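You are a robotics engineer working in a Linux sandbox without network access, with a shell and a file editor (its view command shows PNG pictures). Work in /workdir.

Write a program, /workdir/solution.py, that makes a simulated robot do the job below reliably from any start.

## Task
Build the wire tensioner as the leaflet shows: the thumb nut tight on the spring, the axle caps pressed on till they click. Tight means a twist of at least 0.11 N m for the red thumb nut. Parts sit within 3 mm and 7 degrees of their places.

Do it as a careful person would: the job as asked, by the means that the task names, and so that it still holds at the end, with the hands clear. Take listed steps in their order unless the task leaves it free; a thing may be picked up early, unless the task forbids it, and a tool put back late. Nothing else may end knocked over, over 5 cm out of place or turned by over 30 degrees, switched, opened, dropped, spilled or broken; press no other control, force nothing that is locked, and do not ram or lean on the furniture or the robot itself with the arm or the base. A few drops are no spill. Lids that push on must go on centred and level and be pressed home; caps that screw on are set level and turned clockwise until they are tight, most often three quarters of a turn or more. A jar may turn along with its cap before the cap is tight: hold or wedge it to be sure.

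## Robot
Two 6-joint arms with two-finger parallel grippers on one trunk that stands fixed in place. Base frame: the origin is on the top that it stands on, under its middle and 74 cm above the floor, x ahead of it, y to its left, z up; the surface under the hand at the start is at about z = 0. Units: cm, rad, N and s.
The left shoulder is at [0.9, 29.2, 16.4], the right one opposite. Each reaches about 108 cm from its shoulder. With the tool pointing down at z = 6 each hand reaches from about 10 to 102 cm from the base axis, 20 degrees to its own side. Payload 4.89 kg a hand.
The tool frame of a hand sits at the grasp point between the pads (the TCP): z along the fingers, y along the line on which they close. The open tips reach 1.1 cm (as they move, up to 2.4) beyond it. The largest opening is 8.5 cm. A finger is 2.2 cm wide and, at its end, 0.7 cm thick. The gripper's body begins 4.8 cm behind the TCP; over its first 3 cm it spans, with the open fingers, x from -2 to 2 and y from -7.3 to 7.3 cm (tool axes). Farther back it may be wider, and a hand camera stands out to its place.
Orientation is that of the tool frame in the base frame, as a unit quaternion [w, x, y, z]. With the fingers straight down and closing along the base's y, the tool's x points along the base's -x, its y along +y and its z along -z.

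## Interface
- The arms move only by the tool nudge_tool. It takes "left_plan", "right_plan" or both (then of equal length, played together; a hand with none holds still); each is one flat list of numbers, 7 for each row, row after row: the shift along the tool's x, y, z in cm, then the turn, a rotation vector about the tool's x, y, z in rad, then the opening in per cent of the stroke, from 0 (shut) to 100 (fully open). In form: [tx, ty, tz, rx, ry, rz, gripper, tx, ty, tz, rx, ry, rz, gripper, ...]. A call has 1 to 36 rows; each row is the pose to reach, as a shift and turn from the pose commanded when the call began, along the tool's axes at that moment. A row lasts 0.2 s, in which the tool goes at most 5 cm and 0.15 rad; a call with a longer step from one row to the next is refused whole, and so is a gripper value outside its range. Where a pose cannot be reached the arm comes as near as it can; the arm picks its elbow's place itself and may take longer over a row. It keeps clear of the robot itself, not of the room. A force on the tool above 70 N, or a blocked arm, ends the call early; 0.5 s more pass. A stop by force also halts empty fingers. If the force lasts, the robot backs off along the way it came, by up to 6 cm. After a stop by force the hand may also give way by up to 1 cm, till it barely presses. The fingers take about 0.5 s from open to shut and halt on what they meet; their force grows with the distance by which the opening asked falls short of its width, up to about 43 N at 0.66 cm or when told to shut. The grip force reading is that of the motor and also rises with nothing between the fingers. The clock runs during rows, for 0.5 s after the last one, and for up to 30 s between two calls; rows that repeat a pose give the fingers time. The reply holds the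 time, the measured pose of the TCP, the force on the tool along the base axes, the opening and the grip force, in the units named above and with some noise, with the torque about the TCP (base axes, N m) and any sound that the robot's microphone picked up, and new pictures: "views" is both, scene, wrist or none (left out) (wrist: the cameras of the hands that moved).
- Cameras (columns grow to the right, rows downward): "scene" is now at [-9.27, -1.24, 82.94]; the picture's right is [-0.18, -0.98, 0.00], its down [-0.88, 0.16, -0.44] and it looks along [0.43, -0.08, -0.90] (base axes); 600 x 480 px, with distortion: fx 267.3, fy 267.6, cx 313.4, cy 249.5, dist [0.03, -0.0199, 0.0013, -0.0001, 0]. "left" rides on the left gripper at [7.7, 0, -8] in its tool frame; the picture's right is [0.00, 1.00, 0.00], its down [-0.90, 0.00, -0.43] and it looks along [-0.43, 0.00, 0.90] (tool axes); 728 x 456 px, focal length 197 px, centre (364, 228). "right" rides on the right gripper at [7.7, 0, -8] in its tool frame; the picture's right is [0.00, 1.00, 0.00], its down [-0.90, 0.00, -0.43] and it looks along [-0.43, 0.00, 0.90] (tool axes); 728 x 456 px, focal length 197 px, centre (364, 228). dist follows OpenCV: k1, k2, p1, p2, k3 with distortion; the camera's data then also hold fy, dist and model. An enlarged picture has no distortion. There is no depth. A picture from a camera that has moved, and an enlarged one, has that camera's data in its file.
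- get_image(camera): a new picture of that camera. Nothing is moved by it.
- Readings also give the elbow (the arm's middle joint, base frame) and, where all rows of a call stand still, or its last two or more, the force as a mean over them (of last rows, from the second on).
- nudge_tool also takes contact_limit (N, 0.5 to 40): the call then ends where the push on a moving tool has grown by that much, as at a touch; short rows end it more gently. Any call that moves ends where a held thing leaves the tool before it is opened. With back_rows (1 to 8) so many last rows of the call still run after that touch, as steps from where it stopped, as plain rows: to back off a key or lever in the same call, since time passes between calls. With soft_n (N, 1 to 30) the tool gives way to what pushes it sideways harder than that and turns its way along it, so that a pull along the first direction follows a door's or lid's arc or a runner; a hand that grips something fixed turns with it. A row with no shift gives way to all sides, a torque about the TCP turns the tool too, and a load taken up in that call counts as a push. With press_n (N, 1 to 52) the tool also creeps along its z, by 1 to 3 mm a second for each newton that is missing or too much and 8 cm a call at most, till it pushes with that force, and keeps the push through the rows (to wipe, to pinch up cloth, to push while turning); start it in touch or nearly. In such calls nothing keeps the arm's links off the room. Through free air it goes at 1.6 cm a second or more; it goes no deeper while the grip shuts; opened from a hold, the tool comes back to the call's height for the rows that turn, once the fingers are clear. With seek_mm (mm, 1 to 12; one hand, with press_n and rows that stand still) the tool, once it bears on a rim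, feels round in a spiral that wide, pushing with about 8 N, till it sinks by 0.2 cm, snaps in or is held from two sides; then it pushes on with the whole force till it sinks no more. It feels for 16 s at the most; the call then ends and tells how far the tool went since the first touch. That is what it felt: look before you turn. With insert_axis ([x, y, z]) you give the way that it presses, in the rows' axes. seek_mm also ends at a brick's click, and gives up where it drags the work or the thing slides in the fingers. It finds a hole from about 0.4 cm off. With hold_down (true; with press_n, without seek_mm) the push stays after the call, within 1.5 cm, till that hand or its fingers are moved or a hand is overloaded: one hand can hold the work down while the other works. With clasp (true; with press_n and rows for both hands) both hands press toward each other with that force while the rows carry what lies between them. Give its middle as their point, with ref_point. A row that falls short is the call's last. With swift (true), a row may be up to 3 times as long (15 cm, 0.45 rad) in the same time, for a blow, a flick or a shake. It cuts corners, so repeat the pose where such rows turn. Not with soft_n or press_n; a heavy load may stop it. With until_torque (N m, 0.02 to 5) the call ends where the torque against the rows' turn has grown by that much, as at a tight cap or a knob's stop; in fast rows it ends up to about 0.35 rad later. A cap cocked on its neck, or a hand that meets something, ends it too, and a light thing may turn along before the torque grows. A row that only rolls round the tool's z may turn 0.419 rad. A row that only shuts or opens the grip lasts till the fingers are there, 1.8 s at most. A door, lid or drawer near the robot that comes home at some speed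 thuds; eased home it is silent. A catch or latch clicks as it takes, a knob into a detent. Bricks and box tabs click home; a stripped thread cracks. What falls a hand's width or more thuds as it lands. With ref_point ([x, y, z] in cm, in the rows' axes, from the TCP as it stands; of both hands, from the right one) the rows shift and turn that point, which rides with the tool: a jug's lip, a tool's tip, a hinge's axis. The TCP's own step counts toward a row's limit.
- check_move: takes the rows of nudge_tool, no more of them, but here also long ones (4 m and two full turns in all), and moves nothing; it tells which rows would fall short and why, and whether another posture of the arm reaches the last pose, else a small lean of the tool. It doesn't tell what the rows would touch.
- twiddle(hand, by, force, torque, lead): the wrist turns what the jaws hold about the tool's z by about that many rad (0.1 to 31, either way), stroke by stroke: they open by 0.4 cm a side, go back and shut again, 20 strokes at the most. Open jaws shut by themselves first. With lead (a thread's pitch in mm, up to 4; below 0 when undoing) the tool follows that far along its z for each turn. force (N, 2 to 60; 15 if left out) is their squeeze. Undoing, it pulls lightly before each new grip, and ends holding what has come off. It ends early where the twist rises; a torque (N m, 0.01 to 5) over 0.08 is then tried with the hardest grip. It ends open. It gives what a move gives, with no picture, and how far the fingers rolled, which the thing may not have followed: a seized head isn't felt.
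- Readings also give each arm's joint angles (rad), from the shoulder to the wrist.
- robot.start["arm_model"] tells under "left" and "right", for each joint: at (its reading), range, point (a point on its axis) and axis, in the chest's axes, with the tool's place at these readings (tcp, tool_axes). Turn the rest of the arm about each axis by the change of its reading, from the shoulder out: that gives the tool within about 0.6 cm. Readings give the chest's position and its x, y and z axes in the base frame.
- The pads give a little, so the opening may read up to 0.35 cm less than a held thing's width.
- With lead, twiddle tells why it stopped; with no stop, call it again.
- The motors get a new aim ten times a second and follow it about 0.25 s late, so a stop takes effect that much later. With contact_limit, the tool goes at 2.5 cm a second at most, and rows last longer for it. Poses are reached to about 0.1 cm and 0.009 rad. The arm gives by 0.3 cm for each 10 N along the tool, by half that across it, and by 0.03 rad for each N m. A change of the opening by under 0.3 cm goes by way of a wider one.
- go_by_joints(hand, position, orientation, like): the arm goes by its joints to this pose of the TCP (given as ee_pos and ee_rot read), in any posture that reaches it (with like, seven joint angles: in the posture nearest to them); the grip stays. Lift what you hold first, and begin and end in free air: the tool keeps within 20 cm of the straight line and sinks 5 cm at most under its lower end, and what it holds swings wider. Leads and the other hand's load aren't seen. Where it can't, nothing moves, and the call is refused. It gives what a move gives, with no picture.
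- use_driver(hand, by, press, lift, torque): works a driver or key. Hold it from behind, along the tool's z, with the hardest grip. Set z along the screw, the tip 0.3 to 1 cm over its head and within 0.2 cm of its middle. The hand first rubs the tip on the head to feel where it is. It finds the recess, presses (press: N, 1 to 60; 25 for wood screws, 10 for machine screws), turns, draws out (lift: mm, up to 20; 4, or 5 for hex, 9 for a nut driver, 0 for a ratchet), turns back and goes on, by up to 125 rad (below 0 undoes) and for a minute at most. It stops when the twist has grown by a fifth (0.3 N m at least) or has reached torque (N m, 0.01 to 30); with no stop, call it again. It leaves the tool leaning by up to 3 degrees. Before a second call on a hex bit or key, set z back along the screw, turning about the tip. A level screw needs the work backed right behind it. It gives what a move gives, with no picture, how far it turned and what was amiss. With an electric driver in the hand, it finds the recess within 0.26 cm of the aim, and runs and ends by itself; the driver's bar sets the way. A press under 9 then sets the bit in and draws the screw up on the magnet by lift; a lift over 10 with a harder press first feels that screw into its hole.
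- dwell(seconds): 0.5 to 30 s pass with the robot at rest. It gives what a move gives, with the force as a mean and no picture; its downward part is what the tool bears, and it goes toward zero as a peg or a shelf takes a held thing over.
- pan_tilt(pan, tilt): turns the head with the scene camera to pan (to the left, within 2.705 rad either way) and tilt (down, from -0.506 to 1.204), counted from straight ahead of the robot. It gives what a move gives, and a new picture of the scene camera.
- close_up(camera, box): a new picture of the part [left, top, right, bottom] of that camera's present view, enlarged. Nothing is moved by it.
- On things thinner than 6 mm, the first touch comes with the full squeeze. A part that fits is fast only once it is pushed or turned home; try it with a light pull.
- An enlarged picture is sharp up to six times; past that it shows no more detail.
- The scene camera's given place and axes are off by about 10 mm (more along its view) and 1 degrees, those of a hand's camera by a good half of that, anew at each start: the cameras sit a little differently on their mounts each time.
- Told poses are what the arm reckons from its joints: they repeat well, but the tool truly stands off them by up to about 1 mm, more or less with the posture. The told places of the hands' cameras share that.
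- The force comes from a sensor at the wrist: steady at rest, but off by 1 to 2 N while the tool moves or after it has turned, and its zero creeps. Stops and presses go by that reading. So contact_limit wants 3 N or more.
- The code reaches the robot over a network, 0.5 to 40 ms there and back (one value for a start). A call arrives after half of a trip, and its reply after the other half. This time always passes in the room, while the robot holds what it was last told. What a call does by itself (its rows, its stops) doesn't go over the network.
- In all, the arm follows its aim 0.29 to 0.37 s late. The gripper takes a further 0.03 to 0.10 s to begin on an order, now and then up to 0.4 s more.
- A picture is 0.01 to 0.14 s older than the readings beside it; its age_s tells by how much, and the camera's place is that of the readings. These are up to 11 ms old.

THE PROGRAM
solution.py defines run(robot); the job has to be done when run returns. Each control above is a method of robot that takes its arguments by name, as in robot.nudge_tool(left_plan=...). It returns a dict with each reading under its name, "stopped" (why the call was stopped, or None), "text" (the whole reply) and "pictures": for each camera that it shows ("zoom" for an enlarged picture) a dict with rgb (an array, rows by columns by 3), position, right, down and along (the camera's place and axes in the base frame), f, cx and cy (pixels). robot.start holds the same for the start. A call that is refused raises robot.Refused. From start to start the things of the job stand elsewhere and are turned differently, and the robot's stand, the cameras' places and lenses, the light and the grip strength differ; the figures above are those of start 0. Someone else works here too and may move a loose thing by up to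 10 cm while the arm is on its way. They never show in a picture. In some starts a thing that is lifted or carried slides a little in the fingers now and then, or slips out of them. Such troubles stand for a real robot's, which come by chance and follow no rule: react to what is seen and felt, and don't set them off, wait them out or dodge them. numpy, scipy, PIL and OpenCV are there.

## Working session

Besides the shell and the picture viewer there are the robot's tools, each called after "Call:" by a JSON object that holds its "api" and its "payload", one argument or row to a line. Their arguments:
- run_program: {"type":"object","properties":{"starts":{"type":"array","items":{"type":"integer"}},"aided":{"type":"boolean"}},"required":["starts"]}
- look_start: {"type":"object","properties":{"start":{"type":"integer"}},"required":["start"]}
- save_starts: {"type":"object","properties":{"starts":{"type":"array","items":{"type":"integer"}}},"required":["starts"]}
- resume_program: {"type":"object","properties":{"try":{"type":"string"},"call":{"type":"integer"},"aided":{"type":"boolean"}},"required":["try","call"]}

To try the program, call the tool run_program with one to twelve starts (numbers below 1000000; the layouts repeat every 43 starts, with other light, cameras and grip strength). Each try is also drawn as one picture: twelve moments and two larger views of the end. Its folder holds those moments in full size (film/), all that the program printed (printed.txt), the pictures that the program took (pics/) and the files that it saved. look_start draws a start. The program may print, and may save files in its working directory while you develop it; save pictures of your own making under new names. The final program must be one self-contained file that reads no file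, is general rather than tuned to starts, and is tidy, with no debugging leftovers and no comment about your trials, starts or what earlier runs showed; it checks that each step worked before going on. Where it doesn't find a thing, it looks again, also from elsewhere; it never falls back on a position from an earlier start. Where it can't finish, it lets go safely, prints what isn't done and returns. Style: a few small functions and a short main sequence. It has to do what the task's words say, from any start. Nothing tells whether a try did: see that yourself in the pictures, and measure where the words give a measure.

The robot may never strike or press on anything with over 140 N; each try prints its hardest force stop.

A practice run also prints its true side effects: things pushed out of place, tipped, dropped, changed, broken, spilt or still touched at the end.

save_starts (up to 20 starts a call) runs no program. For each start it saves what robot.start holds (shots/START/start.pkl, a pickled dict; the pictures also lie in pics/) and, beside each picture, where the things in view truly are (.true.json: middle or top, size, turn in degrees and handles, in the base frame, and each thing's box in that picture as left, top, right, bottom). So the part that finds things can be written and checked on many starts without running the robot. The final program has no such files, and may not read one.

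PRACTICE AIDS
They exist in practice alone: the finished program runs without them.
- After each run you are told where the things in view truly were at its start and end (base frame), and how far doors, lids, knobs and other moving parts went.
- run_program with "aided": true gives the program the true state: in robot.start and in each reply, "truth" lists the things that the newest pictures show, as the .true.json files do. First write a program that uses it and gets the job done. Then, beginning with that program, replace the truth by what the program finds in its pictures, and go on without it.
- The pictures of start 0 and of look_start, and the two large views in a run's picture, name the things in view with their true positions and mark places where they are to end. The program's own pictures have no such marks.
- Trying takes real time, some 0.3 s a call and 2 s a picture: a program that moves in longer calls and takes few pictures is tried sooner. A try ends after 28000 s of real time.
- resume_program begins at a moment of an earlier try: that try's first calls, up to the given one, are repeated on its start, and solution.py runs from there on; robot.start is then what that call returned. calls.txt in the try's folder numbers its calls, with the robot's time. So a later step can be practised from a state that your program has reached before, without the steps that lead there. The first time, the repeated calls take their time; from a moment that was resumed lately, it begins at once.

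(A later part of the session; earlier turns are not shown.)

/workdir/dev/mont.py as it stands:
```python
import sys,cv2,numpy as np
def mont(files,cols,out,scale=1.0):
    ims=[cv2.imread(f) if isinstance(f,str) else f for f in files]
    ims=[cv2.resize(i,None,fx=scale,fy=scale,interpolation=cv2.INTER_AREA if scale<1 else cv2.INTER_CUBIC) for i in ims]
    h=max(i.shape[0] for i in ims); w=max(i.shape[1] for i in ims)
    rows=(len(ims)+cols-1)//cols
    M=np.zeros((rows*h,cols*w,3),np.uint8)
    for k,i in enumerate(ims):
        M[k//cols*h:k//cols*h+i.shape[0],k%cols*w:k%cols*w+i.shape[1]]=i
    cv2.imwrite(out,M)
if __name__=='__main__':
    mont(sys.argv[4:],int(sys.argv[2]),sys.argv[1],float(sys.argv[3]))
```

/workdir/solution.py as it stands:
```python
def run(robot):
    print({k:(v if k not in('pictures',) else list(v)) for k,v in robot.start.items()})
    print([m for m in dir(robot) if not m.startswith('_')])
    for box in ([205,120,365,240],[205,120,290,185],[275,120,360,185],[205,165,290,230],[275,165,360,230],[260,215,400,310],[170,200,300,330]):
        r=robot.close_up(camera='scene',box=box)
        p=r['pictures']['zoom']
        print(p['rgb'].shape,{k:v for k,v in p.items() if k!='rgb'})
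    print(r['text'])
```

```bash
cd /workdir; python3 - <<'E'
import pickle,numpy as np
for s in range(20):
    st=pickle.load(open(f'shots/{s}/start.pkl','rb'))
    p=st['pictures']
    print(s,[ (c,p[c]['rgb'].shape[:2],p[c]['f'],p[c].get('dist'),p[c].get('model')) for c in p])
    print('   ',p['scene']['along'],np.round(np.array(p['left']['position'])-st['left_ee_pos'],1),p['left']['along'],st['left_ee_rot'],st['right_ee_rot'],st['arm_model']['left']['point'][0],st['arm_model']['right']['point'][0], st['left_joint angles'],st['right_joint angles'])
print(st.keys()); print(st['arm_model'])
E
```

```text
0 [('scene', (480, 600), 267.3, array([ 0.03  , -0.0199,  0.0013, -0.0001,  0.    ]), 'radial'), ('right', (456, 728), 196.7, None, None), ('left', (456, 728), 196.7, None, None)]
    [ 0.4297 -0.0794 -0.8995] [-7.6  0.   8. ] [ 4.292e-01 -1.000e-04 -9.032e-01] [0.0, 0.0, 1.0, 0.0] [0.0, 0.0, 1.0, -0.001] [6.0, 42.0, 0.0] [6.0, -42.0, 0.0] [0.379, 0.225, 0.0, 1.335, 1.559, 1.571, 0.379] [-0.234, -0.082, 0.0, 1.871, 1.791, 1.573, -0.234]
1 [('scene', (480, 600), 267.6, array([ 0.03  , -0.0199,  0.0013, -0.0001,  0.    ]), 'radial'), ('right', (456, 728), 196.7, None, None), ('left', (456, 728), 196.7, None, None)]
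    [ 0.3049 -0.0713 -0.9497] [-7.7  0.   8. ] [ 0.4292 -0.001  -0.9032] [0.0, 0.0, 1.0, 0.0] [0.001, 0.0, 1.0, 0.0] [6.0, 42.0, 0.0] [6.0, -42.0, 0.0] [0.415, 0.274, 0.0, 1.407, 1.681, 1.569, 0.417] [-0.257, -0.38, 0.0, 1.941, 1.56, 1.569, -0.257]
2 [('scene', (480, 600), 520.0, array([ 0.03  , -0.0199,  0.0013, -0.0001,  0.    ]), 'radial'), ('right', (456, 728), 196.7, None, None), ('left', (456, 728), 196.7, None, None)]
    [ 0.3606 -0.045  -0.9316] [-7.7  0.1  8. ] [ 4.309e-01 -5.000e-04 -9.024e-01] [0.0, 0.001, 1.0, 0.0] [0.001, -0.001, 1.0, -0.001] [6.0, 42.0, 0.0] [6.0, -42.0, 0.0] [0.108, 0.216, 0.0, 1.48, 1.698, 1.571, 0.108] [-0.093, -0.087, 0.0, 1.742, 1.655, 1.573, -0.094]
3 [('scene', (480, 600), 283.6, array([ 0.03  , -0.0199,  0.0013, -0.0001,  0.    ]), 'radial'), ('right', (456, 728), 196.7, None, None), ('left', (456, 728), 196.7, None, None)]
    [ 0.4092  0.0199 -0.9122] [-7.7  0.   8. ] [ 4.281e-01  3.000e-04 -9.037e-01] [0.0, 0.0, 1.0, 0.0] [0.0, 0.0, 1.0, 0.0] [6.0, 42.0, 0.0] [6.0, -42.0, 0.0] [0.291, 0.236, 0.0, 1.41, 1.646, 1.571, 0.291] [-0.23, 0.265, 0.0, 1.45, 1.716, 1.571, -0.232]
4 [('scene', (480, 600), 288.0, array([ 0.03  , -0.0199,  0.0013, -0.0001,  0.    ]), 'radial'), ('right', (456, 728), 196.7, None, None), ('left', (456, 728), 196.7, None, None)]
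    [ 0.3089 -0.0606 -0.9491] [-7.7 -0.   8. ] [ 4.308e-01 -7.000e-04 -9.025e-01] [0.0, 0.0, 1.0, 0.0] [0.0, 0.001, 1.0, -0.001] [6.0, 42.0, 0.0] [6.0, -42.0, 0.0] [0.579, 0.241, 0.0, 1.564, 1.805, 1.571, 0.579] [-1.735, -0.639, 0.0, 2.007, 1.368, 1.571, -1.733]
5 [('scene', (480, 600), 606.8, array([ 0.03  , -0.0199,  0.0013, -0.0001,  0.    ]), 'radial'), ('right', (456, 728), 196.7, None, None), ('left', (456, 728), 196.7, None, None)]
    [ 0.3583 -0.0533 -0.9321] [-7.7 -0.   8. ] [ 4.307e-01 -2.000e-04 -9.025e-01] [0.0, 0.0, 1.0, 0.0] [0.0, 0.0, 1.0, 0.0] [6.0, 42.0, 0.0] [6.0, -42.0, 0.0] [0.347, 0.195, 0.0, 1.487, 1.682, 1.571, 0.349] [-0.314, -0.255, 0.0, 1.895, 1.641, 1.571, -0.314]
6 [('scene', (480, 600), 295.3, array([ 0.03  , -0.0199,  0.0013, -0.0001,  0.    ]), 'radial'), ('right', (456, 728), 196.7, None, None), ('left', (456, 728), 196.7, None, None)]
    [ 0.4406  0.0567 -0.8959] [-7.7 -0.   8. ] [ 4.299e-01 -2.000e-04 -9.029e-01] [0.0, 0.0, 1.0, 0.0] [0.001, 0.0, 1.0, 0.0] [6.0, 42.0, 0.0] [6.0, -42.0, 0.0] [0.236, 0.087, 0.0, 1.684, 1.772, 1.571, 0.236] [-0.01, 0.312, 0.0, 1.433, 1.745, 1.571, -0.01]
7 [('scene', (480, 600), 491.1, array([ 0.03  , -0.0199,  0.0013, -0.0001,  0.    ]), 'radial'), ('right', (456, 728), 196.7, None, None), ('left', (456, 728), 196.7, None, None)]
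    [ 0.213 -0.045 -0.976] [-7.7  0.   8. ] [ 0.4292  0.0017 -0.9032] [0.0, 0.001, 1.0, 0.0] [0.0, 0.0, 1.0, -0.001] [6.0, 42.0, 0.0] [6.0, -42.0, 0.0] [0.557, 0.199, 0.0, 1.522, 1.721, 1.571, 0.555] [-0.593, -0.363, 0.0, 1.984, 1.623, 1.573, -0.593]
8 [('scene', (480, 600), 537.3, array([ 0.03  , -0.0199,  0.0013, -0.0001,  0.    ]), 'radial'), ('right', (456, 728), 196.7, None, None), ('left', (456, 728), 196.7, None, None)]
    [ 0.3666  0.07   -0.9277] [-7.7 -0.   7.9] [ 4.320e-01 -7.000e-04 -9.019e-01] [0.001, 0.0, 1.0, 0.0] [0.0, 0.001, 1.0, -0.001] [6.0, 42.0, 0.0] [6.0, -42.0, 0.0] [-0.117, 0.077, 0.0, 1.6, 1.679, 1.571, -0.117] [0.112, 0.113, 0.0, 1.545, 1.658, 1.573, 0.115]
9 [('scene', (480, 600), 320.5, array([ 0.03  , -0.0199,  0.0013, -0.0001,  0.    ]), 'radial'), ('right', (456, 728), 196.7, None, None), ('left', (456, 728), 196.7, None, None)]
    [ 0.3621 -0.0126 -0.932 ] [-7.6  0.   7.9] [ 4.315e-01 -4.000e-04 -9.021e-01] [0.0, 0.0, 1.0, 0.0] [-0.001, 0.0, 1.0, 0.0] [6.0, 42.0, 0.0] [6.0, -42.0, 0.0] [0.166, -0.003, 0.0, 1.583, 1.58, 1.571, 0.166] [0.061, 0.023, 0.0, 1.614, 1.635, 1.571, 0.061]
10 [('scene', (480, 600), 277.0, array([ 0.03  , -0.0199,  0.0013, -0.0001,  0.    ]), 'radial'), ('right', (456, 728), 196.7, None, None), ('left', (456, 728), 196.7, None, None)]
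    [ 0.4432 -0.0468 -0.8952] [-7.7  0.   7.9] [ 0.4306 -0.002  -0.9025] [0.001, 0.001, 1.0, 0.0] [0.0, 0.0, 1.0, -0.002] [6.0, 42.0, 0.0] [6.0, -42.0, 0.0] [0.108, 0.194, 0.0, 1.6, 1.796, 1.571, 0.106] [-0.15, 0.133, 0.0, 1.613, 1.747, 1.573, -0.15]
11 [('scene', (480, 600), 497.0, array([ 0.03  , -0.0199,  0.0013, -0.0001,  0.    ]), 'radial'), ('right', (456, 728), 196.7, None, None), ('left', (456, 728), 196.7, None, None)]
    [ 0.3886  0.0648 -0.9191] [-7.7  0.   8. ] [ 4.309e-01 -4.000e-04 -9.024e-01] [0.0, 0.0, 1.0, 0.0] [0.0, 0.001, 1.0, 0.0] [6.0, 42.0, 0.0] [6.0, -42.0, 0.0] [0.021, 0.152, 0.0, 1.592, 1.744, 1.571, 0.021] [0.159, 0.007, 0.0, 1.758, 1.766, 1.571, 0.161]
12 [('scene', (480, 600), 512.1, array([ 0.03  , -0.0199,  0.0013, -0.0001,  0.    ]), 'radial'), ('right', (456, 728), 196.7, None, None), ('left', (456, 728), 196.7, None, None)]
    [ 0.354   0.1875 -0.9163] [-7.7  0.1  8. ] [ 0.4313 -0.0011 -0.9022] [0.0, 0.0, 1.0, 0.0] [0.0, 0.0, 1.0, 0.0] [6.0, 42.0, 0.0] [6.0, -42.0, 0.0] [0.136, -0.017, 0.0, 1.782, 1.766, 1.571, 0.136] [0.14, -0.024, 0.0, 1.717, 1.695, 1.571, 0.14]
13 [('scene', (480, 600), 408.5, array([ 0.03  , -0.0199,  0.0013, -0.0001,  0.    ]), 'radial'), ('right', (456, 728), 196.7, None, None), ('left', (456, 728), 196.7, None, None)]
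    [ 0.3085 -0.0514 -0.9498] [-7.7  0.   8. ] [ 0.4298  0.     -0.9029] [0.0, 0.001, 1.0, 0.0] [0.0, -0.001, 1.0, -0.003] [6.0, 42.0, 0.0] [6.0, -42.0, 0.0] [0.222, 0.054, 0.0, 1.557, 1.611, 1.571, 0.222] [-0.194, -0.033, 0.0, 1.765, 1.733, 1.576, -0.195]
14 [('scene', (480, 600), 480.8, array([ 0.03  , -0.0199,  0.0013, -0.0001,  0.    ]), 'radial'), ('right', (456, 728), 196.7, None, None), ('left', (456, 728), 196.7, None, None)]
    [ 0.1537  0.2499 -0.956 ] [-7.7 -0.   8. ] [ 0.4301 -0.0018 -0.9028] [0.0, 0.0, 1.0, 0.0] [0.0, -0.001, 1.0, 0.0] [6.0, 42.0, 0.0] [6.0, -42.0, 0.0] [-0.232, -0.08, 0.0, 1.899, 1.819, 1.571, -0.232] [0.433, 0.284, 0.0, 1.297, 1.581, 1.571, 0.429]
15 [('scene', (480, 600), 276.3, array([ 0.03  , -0.0199,  0.0013, -0.0001,  0.    ]), 'radial'), ('right', (456, 728), 196.7, None, None), ('left', (456, 728), 196.7, None, None)]
    [ 0.4095  0.0399 -0.9114] [-7.7  0.   8. ] [ 0.4309 -0.0016 -0.9024] [0.0, 0.0, 1.0, 0.0] [0.0, 0.0, 1.0, 0.0] [6.0, 42.0, 0.0] [6.0, -42.0, 0.0] [0.36, 0.208, 0.0, 1.478, 1.686, 1.571, 0.358] [-0.257, 0.049, 0.0, 1.669, 1.719, 1.571, -0.257]
16 [('scene', (480, 600), 271.7, array([ 0.03  , -0.0199,  0.0013, -0.0001,  0.    ]), 'radial'), ('right', (456, 728), 196.7, None, None), ('left', (456, 728), 196.7, None, None)]
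    [ 0.3618  0.0567 -0.9305] [-7.7  0.   8. ] [ 4.304e-01  1.000e-04 -9.026e-01] [0.0, 0.0, 1.0, 0.0] [0.001, 0.001, 1.0, 0.001] [6.0, 42.0, 0.0] [6.0, -42.0, 0.0] [-0.45, -0.119, 0.0, 1.693, 1.574, 1.571, -0.45] [0.337, 0.182, 0.0, 1.492, 1.676, 1.569, 0.339]
17 [('scene', (480, 600), 327.9, array([ 0.03  , -0.0199,  0.0013, -0.0001,  0.    ]), 'radial'), ('right', (456, 728), 196.7, None, None), ('left', (456, 728), 196.7, None, None)]
    [ 0.4033 -0.0013 -0.9151] [-7.7 -0.   8. ] [ 0.4303  0.0014 -0.9027] [0.0, -0.001, 1.0, 0.001] [0.0, 0.0, 1.0, 0.0] [6.0, 42.0, 0.0] [6.0, -42.0, 0.0] [-0.145, -0.082, 0.0, 1.899, 1.819, 1.573, -0.143] [0.248, 0.082, 0.0, 1.489, 1.571, 1.571, 0.248]
18 [('scene', (480, 600), 312.6, array([ 0.03  , -0.0199,  0.0013, -0.0001,  0.    ]), 'radial'), ('right', (456, 728), 196.7, None, None), ('left', (456, 728), 196.7, None, None)]
    [ 0.385  -0.0289 -0.9225] [-7.8  0.   8. ] [ 4.315e-01 -1.000e-04 -9.021e-01] [0.0, 0.0, 1.0, 0.0] [0.001, 0.001, 1.0, -0.001] [6.0, 42.0, 0.0] [6.0, -42.0, 0.0] [0.288, 0.124, 0.0, 1.473, 1.599, 1.571, 0.288] [-0.208, -0.11, 0.0, 1.724, 1.616, 1.573, -0.206]
19 [('scene', (480, 600), 659.0, array([ 0.03  , -0.0199,  0.0013, -0.0001,  0.    ]), 'radial'), ('right', (456, 728), 196.7, None, None), ('left', (456, 728), 196.7, None, None)]
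    [ 0.3533 -0.0474 -0.9343] [-7.6 -0.   8. ] [ 4.294e-01  1.000e-04 -9.031e-01] [0.0, 0.0, 1.0, 0.0] [0.0, 0.0, 1.0, 0.0] [6.0, 42.0, 0.0] [6.0, -42.0, 0.0] [0.349, 0.454, 0.0, 1.218, 1.672, 1.571, 0.349] [-0.25, -0.089, 0.0, 1.784, 1.695, 1.571, -0.25]
dict_keys(['stopped', 'text', 't', 'left_ee_pos', 'left_ee_rot', 'left_force', 'left_ft_torque', 'left_finger_gap', 'left_grip_force', 'left_joint angles', 'left_elbow', 'right_ee_pos', 'right_ee_rot', 'right_force', 'right_ft_torque', 'right_finger_gap', 'right_grip_force', 'right_joint angles', 'right_elbow', 'chest position', 'chest axes', 'pictures', 'arm_model'])
{'left': {'at': [0.34941, 0.45396, 0.0, 1.21807, 1.67203, 1.57045, 0.34941], 'range': [[-2.96706, 2.96706], [-1.65806, 1.95477], [0.0, 0.0], [0.03491, 2.86234], [-1.15192, 4.76475], [-2.96706, 2.96706], [-3.05433, 3.05433]], 'point': [[6.0, 42.0, 0.0], [1.28, 29.03, 0.0], [1.28, 29.03, 0.0], [23.27, 34.96, 38.2], [59.92, 21.61, 34.23], [55.57, 9.68, 34.23], [64.96, 6.26, 24.23]], 'axis': [[0.0, 0.0, -1.0], [0.3423, 0.9396, 0.0], [0.0, 0.0, 0.0], [0.3423, 0.9396, 0.0], [-0.3423, -0.9396, 0.0], [0.9396, -0.3423, -0.0001], [0.0002, 0.0002, 1.0]], 'slides': [False, False, False, False, False, False, False], 'tcp': [64.96, 6.25, 10.03], 'tool_axes': [[-1.0, -0.0001, 0.0002], [-0.0001, 1.0, -0.0002], [-0.0002, -0.0002, -1.0]]}, 'right': {'at': [-0.24958, -0.08831, 0.0, 1.78355, 1.69541, 1.57062, -0.25028], 'range': [[-2.96706, 2.96706], [-1.65806, 1.95477], [0.0, 0.0], [0.03491, 2.86234], [-1.15192, 4.76475], [-2.96706, 2.96706], [-3.05433, 3.05433]], 'point': [[6.0, -42.0, 0.0], [9.41, -28.63, 0.0], [9.41, -28.63, 0.0], [2.54, -40.4, 42.34], [40.23, -50.0, 37.48], [43.37, -37.7, 37.48], [53.06, -40.17, 27.48]], 'axis': [[0.0, 0.0, 1.0], [0.247, 0.969, 0.0], [0.0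, 0.0, 0.0], [0.247, 0.969, 0.0], [-0.247, -0.969, 0.0], [-0.969, 0.247, -0.0003], [0.0004, 0.0002, -1.0]], 'slides': [False, False, False, False, False, False, False], 'tcp': [53.07, -40.16, 13.28], 'tool_axes': [[-1.0, -0.0007, -0.0004], [-0.0007, 1.0, 0.0002], [0.0004, 0.0002, -1.0]]}}
```

```bash
cd /workdir; cat > dev/lib0.py <<'E'
import pickle
import numpy as np, cv2
from scipy.spatial.transform import Rotation as Rot
A=np.array
DOWN=np.diag([-1.,1,-1])
def rz(a): return Rot.from_rotvec([0,0,a]).as_matrix()
def rv(v): return Rot.from_rotvec(v).as_matrix()
def down(yaw=0,pitch=0,roll=0): return rz(yaw)@DOWN@rv([0,pitch,0])@rv([roll,0,0])
class Bot:
    def __init__(s,robot):
        s.r=robot; s.last=robot.start; s.grip={'left':100,'right':100}; s.log=[]
    def call(s,name,**k):
        s.last=getattr(s.r,name)(**k); return s.last
    def pose(s,h):
        q=s.last[h+'_ee_rot']; return A(s.last[h+'_ee_pos']),Rot.from_quat([*q[1:],q[0]]).as_matrix()
    def rows(s,h,p,R,g,step=4.5,turn=0.14,n=None):
        p0,R0=s.pose(h)
        d=R0.T@(A(p,float)-p0); w=Rot.from_matrix(R0.T@R).as_rotvec()
        n=n or int(max(1,np.ceil(np.linalg.norm(d)/step),np.ceil(np.linalg.norm(w)/turn)))
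        return [[*(d*k/n),*(w*k/n),g] for k in range(1,n+1)]
    def move(s,h,p=None,R=None,g=None,step=4.5,hold=1,**k):
        p0,R0=s.pose(h)
        p=p0 if p is None else p; R=R0 if R is None else R
        if g is not None: s.grip[h]=g
        while True:
            rows=s.rows(h,p,R,s.grip[h],step)
            if len(rows)+hold<=36: break
            s.call('nudge_tool',**{h+'_plan':[float(x) for r in rows[:30] for x in r]})
            if s.last['stopped']: return s.last
        rows+= [rows[-1]]*hold
        r=s.call('nudge_tool',**{h+'_plan':[float(x) for r in rows for x in r]},**k)
        p1,R1=s.pose(h)
        print('move',h,np.round(p,2),'err',np.round(p1-p,2),np.round(Rot.from_matrix(R1@R.T).as_rotvec(),3),'F',r[h+'_force'],'gap',r[h+'_finger_gap'],r[h+'_grip_force'],r['stopped'],'t',r['t'])
        return r
    def keep(s,r,key,tag):
        pic=dict(r['pictures'][key]); pic['tag']=tag
        pic['reading']={k:v for k,v in s.last.items() if k not in('pictures','text')}
        pic['truth']=r.get('truth')
        s.log.append(pic); return pic
    def shot(s,h,tag=''):
        return s.keep(s.r.get_image(camera=h),h,tag)
    def zoom(s,h,pic,P,rad,tag=''):
        d=A(P)-pic['position']; z=d@pic['along']
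        u=pic['cx']+pic['f']*(d@pic['right'])/z; v=pic['cy']+pic['f']*(d@pic['down'])/z
        hh=max(38,pic['f']*rad/z); ww=hh*728/456
        box=[int(round(x)) for x in (max(0,u-ww),max(0,v-hh),min(728,u+ww),min(456,v+hh))]
        return s.keep(s.r.close_up(camera=h,box=box),'zoom',tag)
    def save(s,name='log.pkl'):
        pickle.dump(s.log,open(name,'wb'))
E
cat > dev/t1.py <<'E'
def run(robot):
    b=Bot(robot)
    T={}
    for t in robot.start['truth']: T.setdefault(t['name'],[]).append(A(t['centre']))
    for h in('left','right'):
        p,R=b.pose(h); b.move(h,[p[0],p[1],40])
    b.move('right',[40,-55,40])
    b.move('left',[33,0,40]); print(b.last['text'])
    r=robot.get_image(camera='left'); print(r.keys(), r['text'])
    b.shot('scene')
    b.move('left',[28,0,20]); pic=b.shot('left','plate')
    b.move('left',[27,0,12]); pic=b.shot('left','plate')
    b.zoom('left',pic,[27,-1,2],7,'plate')
    b.move('left',[27,0,12],down(np.pi)); pic=b.shot('left','plate')
    b.move('left',[27,0,25],down(2.0));b.move('left',[27,0,25],down(0))
    b.move('left',[15,2,8],down(0,-0.6)); pic=b.shot('left','plate side')
    b.zoom('left',pic,[27,-1,3],7,'plate')
    b.move('left',[22,2,20],down(0))
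    for n in('red thumb nut','brake spring','pressure disc','small wire pulley','wire guide'):
        P=T[n][0]
        b.move('left',[P[0],P[1],16]); b.move('left',[P[0],P[1],P[2]+4]); pic=b.shot('left',n); b.zoom('left',pic,P,2,n)
        b.move('left',[P[0],P[1],16])
    b.save()
E
cat dev/lib0.py dev/t1.py > solution.py
```

```text
(no output)
```

Call:
{"api": "run_program", "payload": {
  "starts": [0],
  "aided": true
}}

```text
start 0: the program ran to its end; ended at 47 s after 44 calls; force stops 0; side effects: none; picture: runs/003_start0/film.png
truly, at the start (base frame, cm): felt pad middle [25.3, 31.4, 1.3], turned -178.0 degrees; felt pad middle [14.8, 30.5, 0.9], turned 4.0 degrees; pressure disc middle [48.1, 27.7, 0.6], turned -47.0 degrees; brake spring middle [38.2, 2.9, 0.9], turned 117.0 degrees; large wire pulley middle [16.5, -27.9, 1.2], turned 49.0 degrees; small wire pulley middle [21.8, -16.5, 1.4], turned 126.0 degrees; wire guide middle [27.7, -21.6, 2.6], turned 92.0 degrees; red thumb nut middle [16.9, 4.6, 0.7], turned 128.0 degrees; tensioner leaflet middle [53.1, -2.6, 13.3], turned -97.0 degrees; grease tin middle [66.0, -51.0, 3.0], turned -78.0 degrees; flux tin middle [59.0, -59.0, 1.8], turned -78.0 degrees; pulley board middle [25.9, -20.9, 1.1], turned -91.0 degrees; tensioner plate middle [27.0, -1.0, 4.1], turned -90.0 degrees
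truly, at the end (base frame, cm): felt pad middle [25.3, 31.4, 1.3], turned -178.0 degrees; felt pad middle [14.8, 30.5, 0.9], turned 4.0 degrees; pressure disc middle [48.1, 27.7, 0.6], turned -47.0 degrees; brake spring middle [38.2, 2.9, 0.9], turned 117.0 degrees; large wire pulley middle [16.5, -27.9, 1.2], turned 49.0 degrees; small wire pulley middle [21.8, -16.5, 1.4], turned 126.0 degrees; wire guide middle [27.7, -21.6, 2.6], turned 92.0 degrees; red thumb nut middle [16.9, 4.6, 0.7], turned 128.0 degrees; axle cap middle [20.1, -38.7, 0.8], turned 71.0 degrees; axle cap middle [23.6, -38.8, 0.8], turned -38.0 degrees; pulley board middle [25.9, -20.9, 1.1], turned -91.0 degrees; tensioner plate middle [27.0, -1.0, 4.1], turned -90.0 degrees; tensioner leaflet middle [53.1, -2.6, 13.3], turned -97.0 degrees; flux tin middle [59.0, -59.0, 1.8], turned -78.0 degrees
ped', 'text', 'taken', 'truth', 'pictures']) taken
move left [28  0 20] err [-0.01  0.03 -0.02] [0. 0. 0.] F [-0.3, 0.0, -0.1] gap 8.51 0.0 None t 8.6
move left [27  0 12] err [ 0.04 -0.02 -0.01] [0. 0. 0.] F [-0.2, 0.1, 0.5] gap 8.51 0.0 None t 9.8
move left [27  0 12] err [ 0.05  0.08 -0.01] [-0.002  0.    -0.893] F [1.0, -1.4, -4.1] gap 8.51 0.0 None t 13.9
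move left [27  0 25] err [-0.01  0.06  0.07] [ 0.     0.    -0.002] F [0.8, -1.4, -4.3] gap 8.51 0.2 None t 15.3
move left [27  0 25] err [ 0.06 -0.01 -0.02] [-0.002  0.002 -0.002] F [0.1, 0.0, 0.0] gap 8.51 0.0 None t 19.1
move left [15  2  8] err [ 0.42 -0.1   0.65] [0.005 0.022 0.006] F [0.4, -0.4, 0.5] gap 8.51 0.1 None t 20.8
move left [22  2 20] err [0.03 0.   0.02] [-0.008  0.    -0.004] F [0.0, 0.1, -0.2] gap 8.51 0.0 None t 22.6
move left [16.9  4.6 16. ] err [ 0.01  0.08 -0.07] [-0.    -0.002  0.   ] F [0.2, -0.2, 0.0] gap 8.51 0.1 None t 23.8
move left [16.9  4.6  4.7] err [-0.02  0.03 -0.01] [ 0.002  0.002 -0.002] F [-0.1, 0.3, 0.3] gap 8.51 0.0 None t 25.3
move left [16.9  4.6 16. ] err [-0.03 -0.09  0.08] [0. 0. 0.] F [0.0, 0.4, -0.4] gap 8.51 0.1 None t 26.7
move left [38.2  2.9 16. ] err [ 0.1   0.1  -0.04] [ 0.002  0.002 -0.   ] F [0.0, 0.2, -0.4] gap 8.51 0.0 None t 28.5
move left [38.2  2.9  4.9] err [-0.07  0.02 -0.02] [0. 0. 0.] F [0.4, 0.1, 0.0] gap 8.51 0.0 None t 30.0
move left [38.2  2.9 16. ] err [ 0.    0.01 -0.01] [-0.002 -0.002  0.   ] F [0.3, -0.2, -0.2] gap 8.51 0.2 None t 31.4
move left [48.1 27.7 16. ] err [-0.11 -0.01  0.09] [ 0.     0.002 -0.   ] F [0.0, -0.1, -0.2] gap 8.51 0.0 None t 33.5
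move left [48.1 27.7  4.6] err [ 0.03  0.04 -0.02] [0. 0. 0.] F [0.2, -0.1, 0.3] gap 8.51 0.1 None t 34.9
move left [48.1 27.7 16. ] err [ 0.01 -0.06  0.01] [-0.    -0.002  0.   ] F [0.0, 0.0, -0.7] gap 8.51 0.1 None t 36.3
move left [ 21.8 -16.5  16. ] err [ 0.04 -0.06 -0.12] [ 0.004 -0.     0.002] F [-0.1, 0.2, -0.3] gap 8.51 0.0 None t 39.5
move left [ 21.8 -16.5   5.4] err [ 0.07 -0.05  0.  ] [-0.002  0.002 -0.   ] F [0.0, -0.1, 0.1] gap 8.51 0.1 None t 41.0
move left [ 21.8 -16.5  16. ] err [-0.01  0.09  0.01] [0. 0. 0.] F [0.3, 0.1, -0.5] gap 8.51 0.0 None t 42.4
move left [ 27.7 -21.6  16. ] err [ 0.   -0.07  0.  ] [0. 0. 0.] F [-0.3, 0.5, -0.1] gap 8.51 0.1 None t 43.7
move left [ 27.7 -21.6   6.6] err [0.04 0.02 0.  ] [0. 0. 0.] F [0.3, -0.4, 0.1] gap 8.51 0.0 None t 45.1
move left [ 27.7 -21.6  16. ] err [0. 0. 0.] [0. 0. 0.] F [0.2, 0.1, -0.4] gap 8.51 0.1 None t 46.5
```

```bash
cd /workdir; ls runs/003_start0 runs/003_start0/pics | tr '\n' ' '; head -30 runs/003_start0/printed.txt; cd runs/003_start0/pics; python3 /workdir/dev/mont.py /workdir/dev/a.png 2 1.2 $(ls *.png | sed -n '6,13p')
```

```text
runs/003_start0: calls.txt film film.png log.pkl pics printed.txt solution.py  runs/003_start0/pics: 000_left.json 000_left.png 000_right.json 000_right.png 000_scene.json 000_scene.png 006_left.json 006_left.png 007_scene.json 007_scene.png 009_left.json 009_left.png 011_left.json 011_left.png 012_zoom.json 012_zoom.png 015_left.json 015_left.png 020_left.json 020_left.png 021_zoom.json 021_zoom.png 026_left.json 026_left.png 027_zoom.json 027_zoom.png 031_left.json 031_left.png 032_zoom.json 032_zoom.png 037_left.json 037_left.png 038_zoom.json 038_zoom.png 043_left.json 043_left.png 044_zoom.json 044_zoom.png 049_left.json 049_left.png 050_zoom.json 050_zoom.png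 move left [55.53  7.85 40.  ] err [-0.02  0.02 -0.01] [0. 0. 0.] F [-0.3, 0.2, -0.1] gap 8.51 0.2 None t 1.2
move right [ 52.7  -39.41  40.  ] err [-0.03  0.02 -0.03] [-0.    -0.002  0.   ] F [0.6, -0.6, -0.4] gap 8.51 0.0 None t 2.9
move right [ 40 -55  40] err [-0.04 -0.02  0.  ] [0.002 0.    0.   ] F [1.3, -0.9, -0.4] gap 8.51 0.1 None t 4.7
move left [33  0 40] err [ 0.04 -0.02  0.06] [0. 0. 0.] F [0.6, 0.1, -0.2] gap 8.51 0.1 None t 6.7
t: 6.7
left_ee_pos: [33.04, -0.02, 40.06]
left_ee_rot: [0.0, 0.0, 1.0, 0.0]
left_force: [0.6, 0.1, -0.2]
left_ft_torque: [0.0, 0.09, 0.02]
left_finger_gap: 8.51
left_grip_force: 0.1
left_joint angles: [0.728, -0.016, 0.0, 1.45, 1.433, 1.571, 0.728]
left_elbow: [4.99, 41.9, 58.9]
right_ee_pos: [39.98, -55.01, 40.0]
right_ee_rot: [0.0, 0.0, 1.0, -0.001]
right_force: [1.4, -0.2, -0.5]
right_ft_torque: [0.06, 0.19, 0.03]
right_finger_gap: 8.51
right_grip_force: 0.1
right_joint angles: [-0.742, -0.351, 0.0, 1.719, 1.37, 1.573, -0.742]
right_elbow: [-4.29, -31.6, 56.32]
left joints allow a turn about the tool's z of: [3.665, -2.269]
chest position: [0.0, 0.0, 16.4]
chest axes: [[1.0, 0.0, 0.0], [0.0, 1.0, 0.0], [0.0, 0.0, 1.0]]
head pan, tilt: [-0.183, 1.119]
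dict_keys(['stopped', 'text', 'taken', 'truth', 'pictures']) taken
move left [28  0 20] err [-0.01  0.03 -0.02] [0. 0. 0.] F [-0.3, 0.0, -0.1] gap 8.51 0.0 None t 8.6
move left [27  0 12] err [ 0.04 -0.02 -0.01] [0. 0. 0.] F [-0.2, 0.1, 0.5] gap 8.51 0.0 None t 9.8
move left [27  0 12] err [ 0.05  0.08 -0.01] [-0.002  0.    -0.893] F [1.0, -1.4, -4.1] gap 8.51 0.0 None t 13.9
move left [27  0 25] err [-0.01  0.06  0.07] [ 0.     0.    -0.002] F [0.8, -1.4, -4.3] gap 8.51 0.2 None t 15.3
```

View /workdir/dev/a.png

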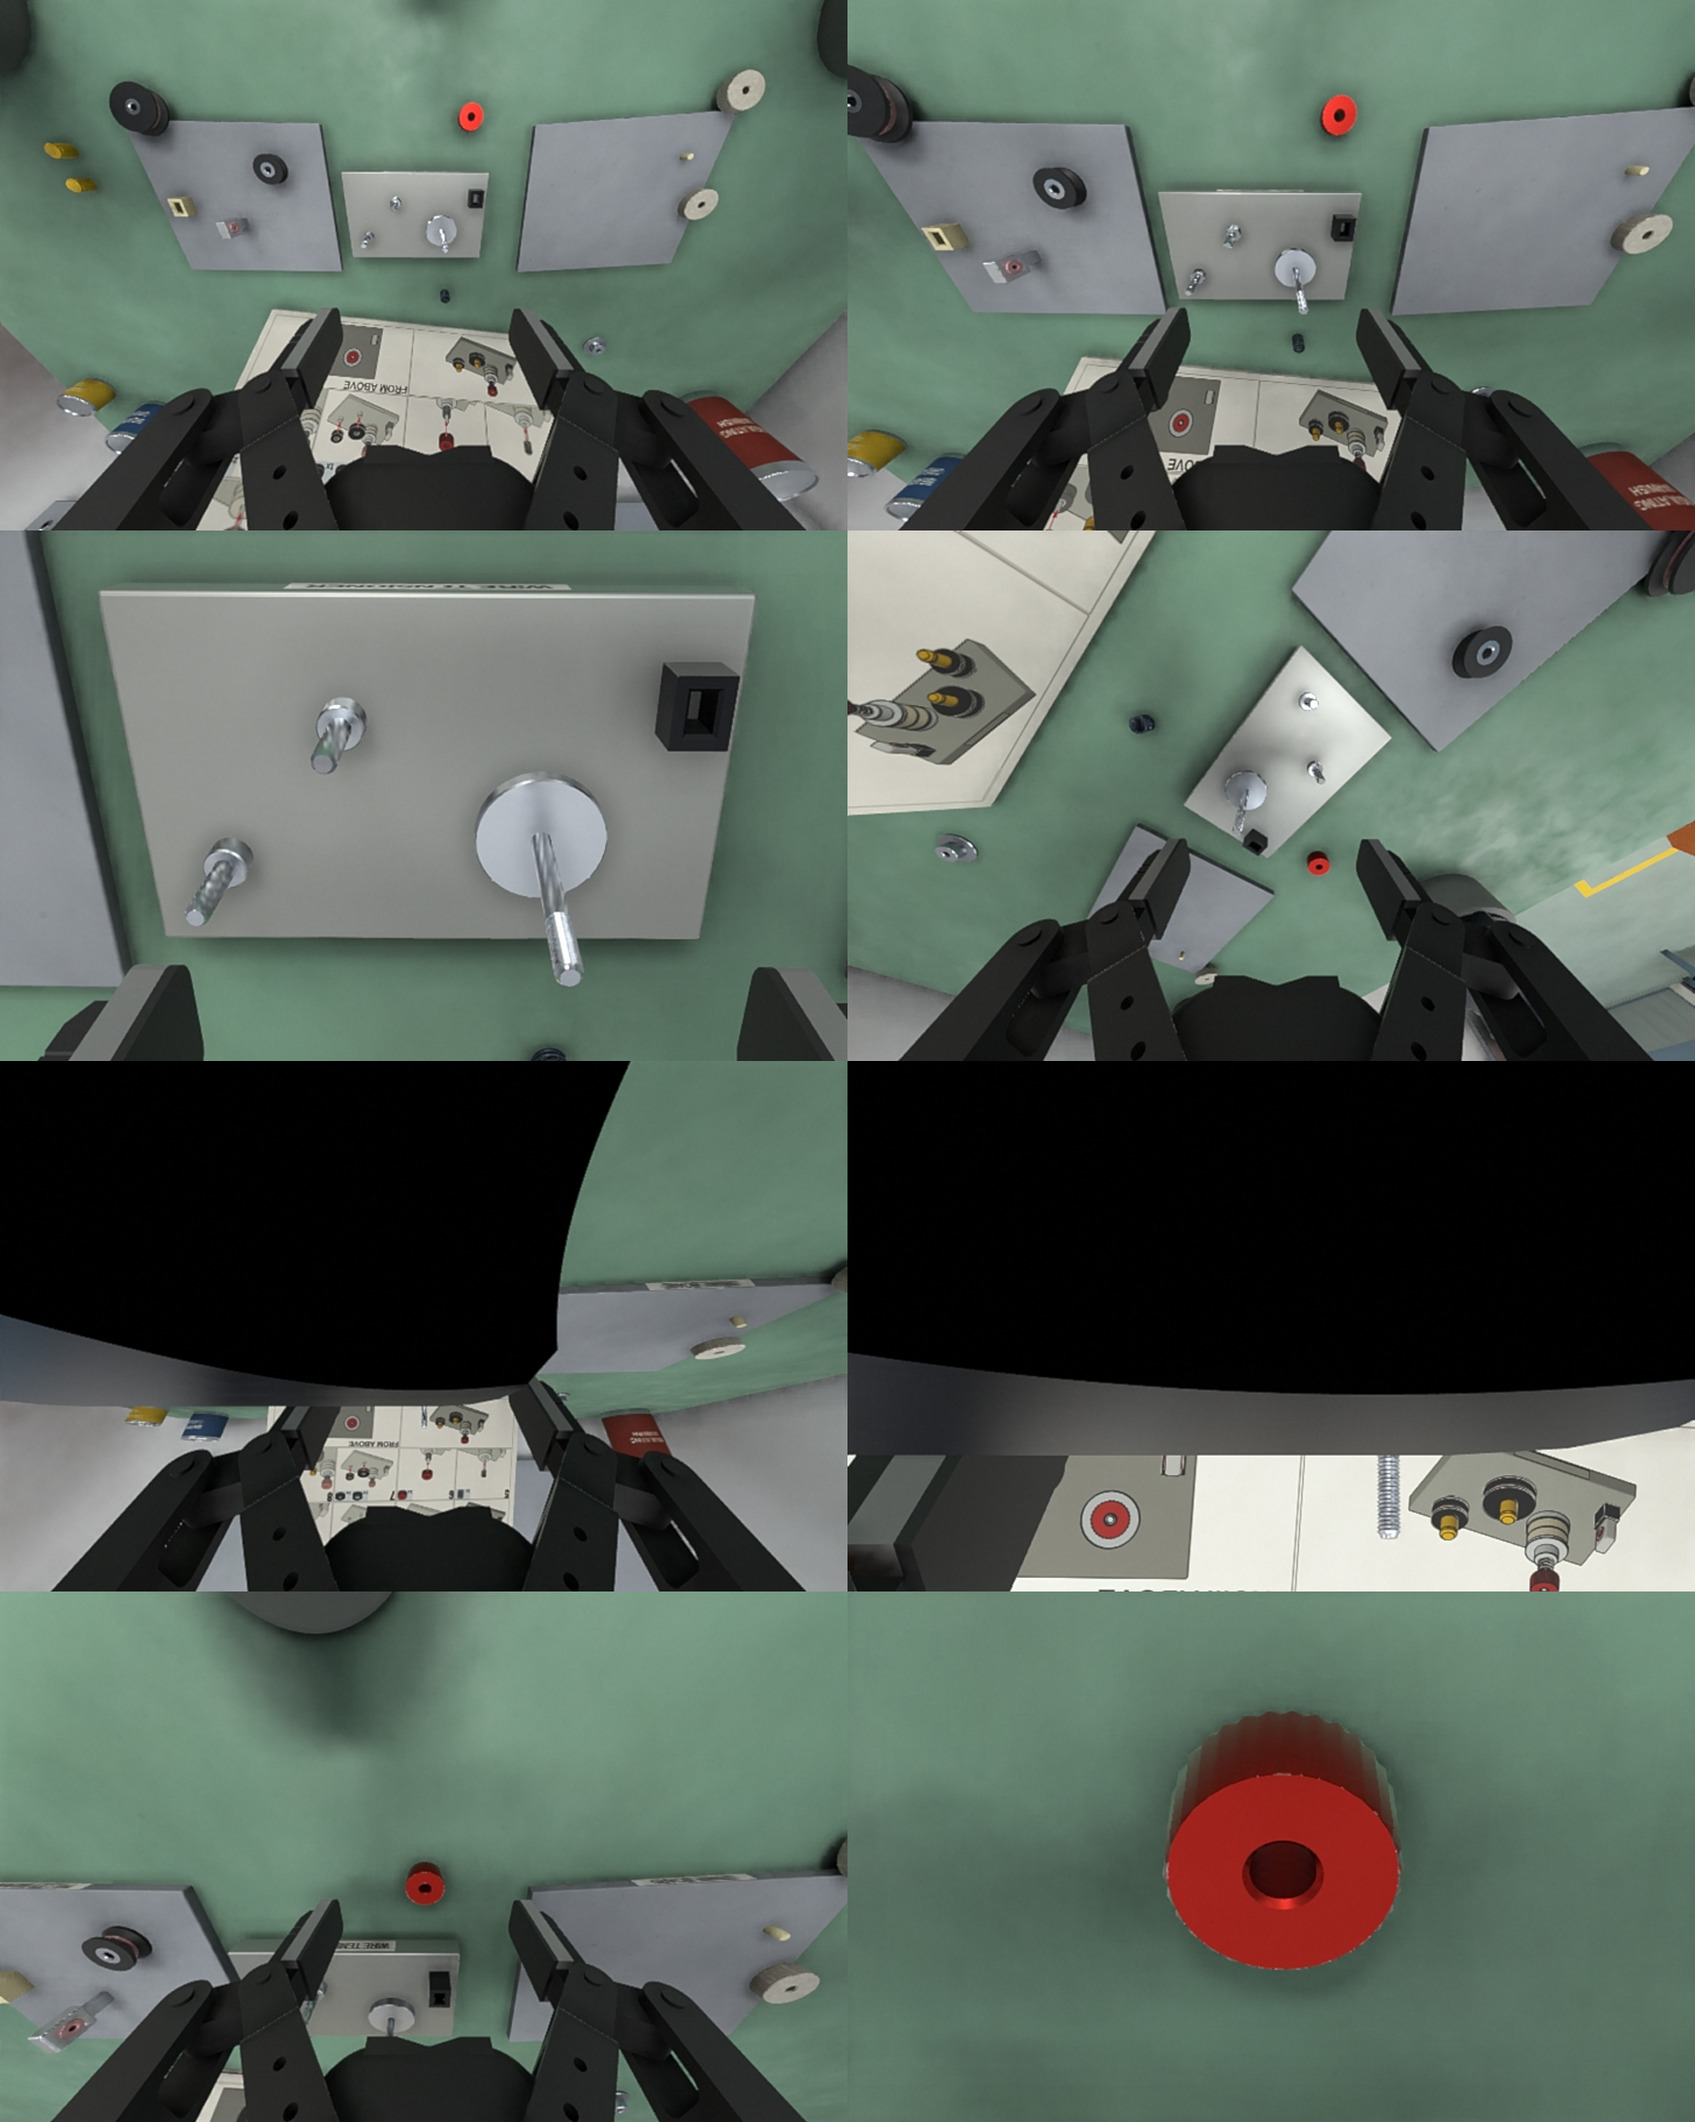

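View /workdir/runs/003_start0/film.png

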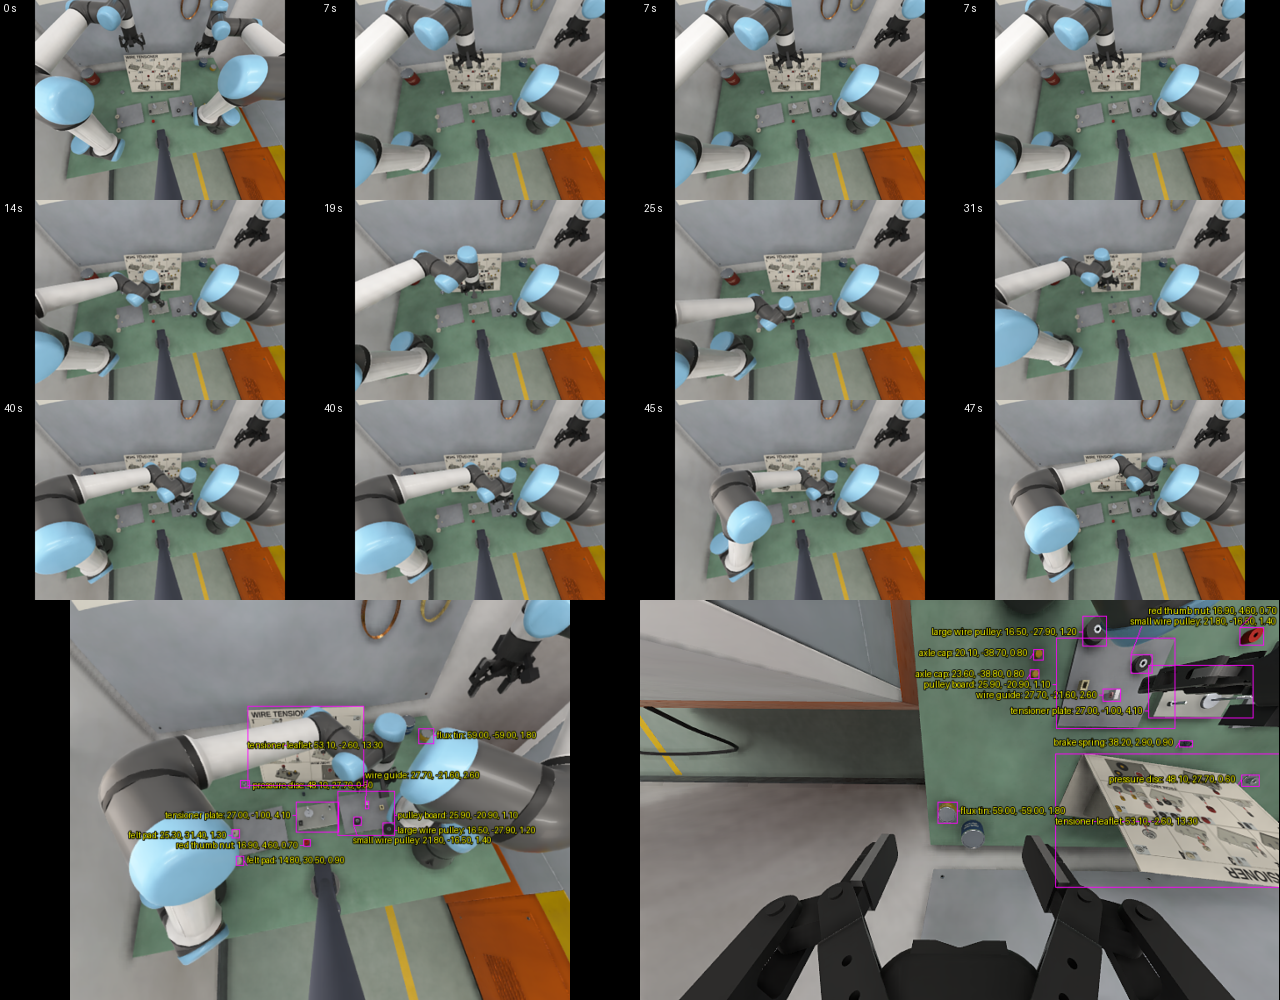

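```bash
cd /workdir/runs/003_start0/pics; python3 /workdir/dev/mont.py /workdir/dev/a.png 2 0.9 032_zoom.png 038_zoom.png 044_zoom.png 050_zoom.png; cat 032_zoom.json; cat 031_left.json; cat ../calls.txt | head -20 | cut -c1-200
```

```text
{"position": [30.49, 3.01, 12.85], "right": [0.0049, 1.0, -0.0045], "down": [0.9034, -0.0025, 0.4288], "along": [0.4288, -0.0061, -0.9034], "f": 1174.0, "cx": 364.0, "cy": 72.9, "age_s": 0.02}{"position": [30.49, 3.0, 12.85], "right": [0.0049, 1.0, -0.0044], "down": [0.9034, -0.0025, 0.4288], "along": [0.4288, -0.0061, -0.9034], "f": 196.7, "cx": 364.0, "cy": 228.0, "age_s": 0.033}1 1.2 s nudge_tool
2 2.9 s nudge_tool
3 4.7 s nudge_tool
4 6.7 s nudge_tool
5 6.7 s get_image
6 6.7 s get_image
7 8.6 s nudge_tool
8 8.6 s get_image
9 9.8 s nudge_tool
10 9.8 s get_image
11 9.8 s close_up
12 13.9 s nudge_tool
13 13.9 s get_image
14 15.3 s nudge_tool
15 19.1 s nudge_tool
16 20.8 s nudge_tool
17 20.8 s get_image
18 20.8 s close_up
19 22.6 s nudge_tool
20 23.8 s nudge_tool
```

View /workdir/dev/a.png

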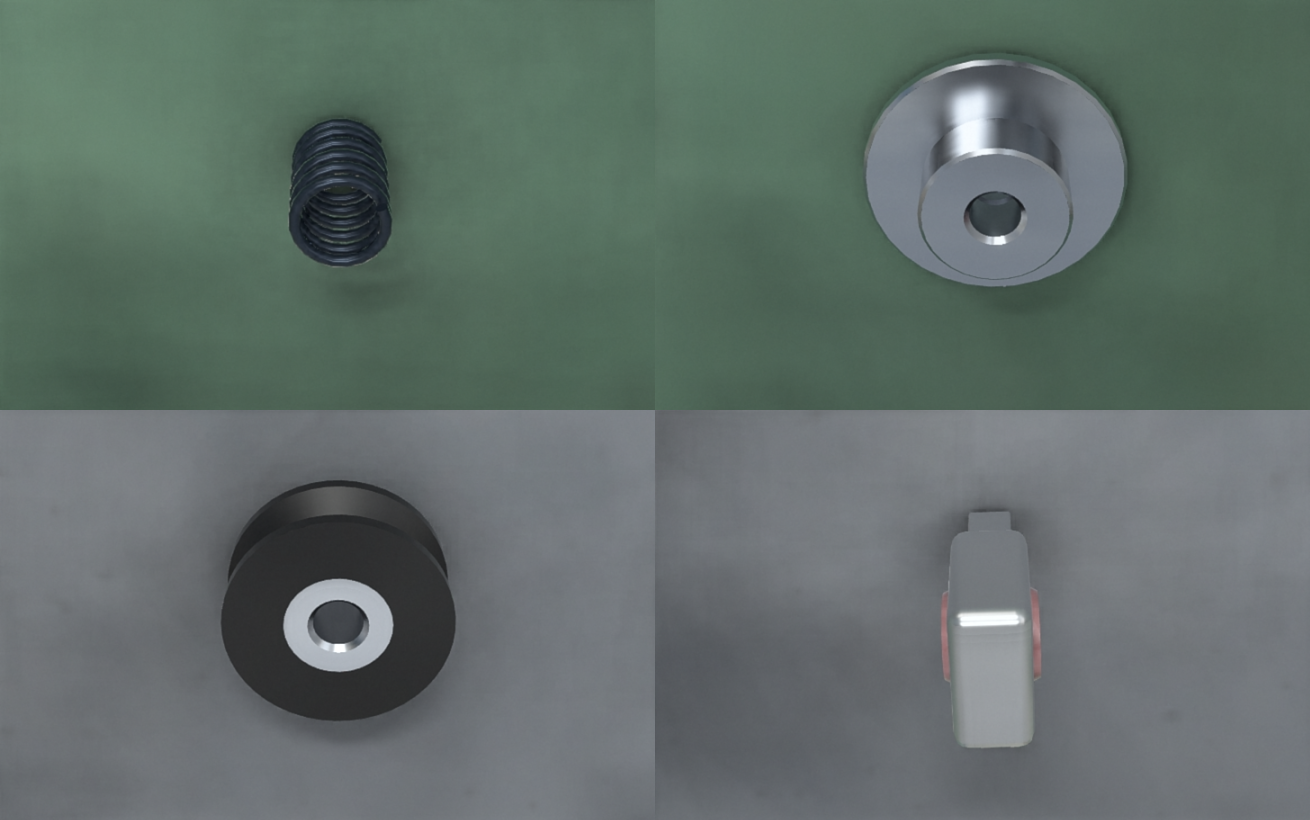

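```bash
cd /workdir; cat > dev/t2.py <<'E'
def run(robot):
    b=Bot(robot)
    for h in('left','right'):
        p,R=b.pose(h); b.move(h,[p[0],p[1],40])
    b.move('right',[40,-45,40])
    b.move('left',[30,15,40]); b.move('left',[25,15,22]);
    b.move('left',[25,15,22],down(-1.5));b.move('left',[22,10,16],down(-2.7,-0.5)); b.shot('left','mast')
    b.move('left',[14,18,16],down(-1.57,-0.5)); b.move('left',[2,14,16],down(-1.57,-0.5)); b.shot('left','mast')
    b.move('left',[14,14,16],down(-1.57,0));b.move('left',[27,14,16],down(0))
    # fingertip reach
    for g in (100,75,55,40,25,12,0):
        b.move('left',[38,20,3.5],down(0),g,hold=4)
        b.shot('left','gap%d'%g)
        r=b.move('left',[38,20,0.5],step=0.2,contact_limit=4)
        r=b.call('dwell',seconds=0.5)
        print('TIP',g,r['left_finger_gap'],r['left_ee_pos'],r['left_force'])
        b.move('left',[38,20,4])
    b.move('left',[38,20,20],g=100)
    print(robot.check_move(left_plan=[float(x) for x in b.rows('left',[8,4,3],down(),100,n=1)[0]]))
    print(robot.check_move(left_plan=[float(x) for x in b.rows('left',[12,28,3],down(),100,n=1)[0]]))
    print(robot.check_move(left_plan=[float(x) for x in b.rows('left',[2,4,10],down(),100,n=1)[0]]))
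    b.save()
E
cat dev/lib0.py dev/t2.py > solution.py
cat > dev/cam.py <<'E'
import numpy as np,cv2
A=np.array
def ray(p,u,v):
    if p.get('dist') is not None:
        K=A([[p['f'],0,p['cx']],[0,p['fy'],p['cy']],[0,0,1]])
        x,y=cv2.undistortPoints(A([[[u,v]]],float),K,A(p['dist']))[0,0]
    else: x,y=(u-p['cx'])/p['f'],(v-p['cy'])/p['f']
    return x*A(p['right'])+y*A(p['down'])+A(p['along'])
def onz(p,u,v,z=0):
    d=ray(p,u,v); return A(p['position'])+d*(z-p['position'][2])/d[2]
E
python3 - <<'E'
import sys; sys.path.insert(0,'dev')
from cam import *
import json
p=json.load(open('start0/pics/000_scene.json'))
for uv in[(75,428),(112,165),(430,140),(528,337),(135,200),(310,350),(437,300)]: print(uv,onz(p,*uv).round(1))
E
```

```text
(75, 428) [-8.8 61.4  0. ]
(112, 165) [82.3 64.3  0. ]
(430, 140) [ 72.4 -67.    0. ]
(528, 337) [ -9.2 -65.6   0. ]
(135, 200) [62.9 53.5  0. ]
(310, 350) [-1.3 -1.7  0. ]
(437, 300) [  6.  -43.6   0. ]
```

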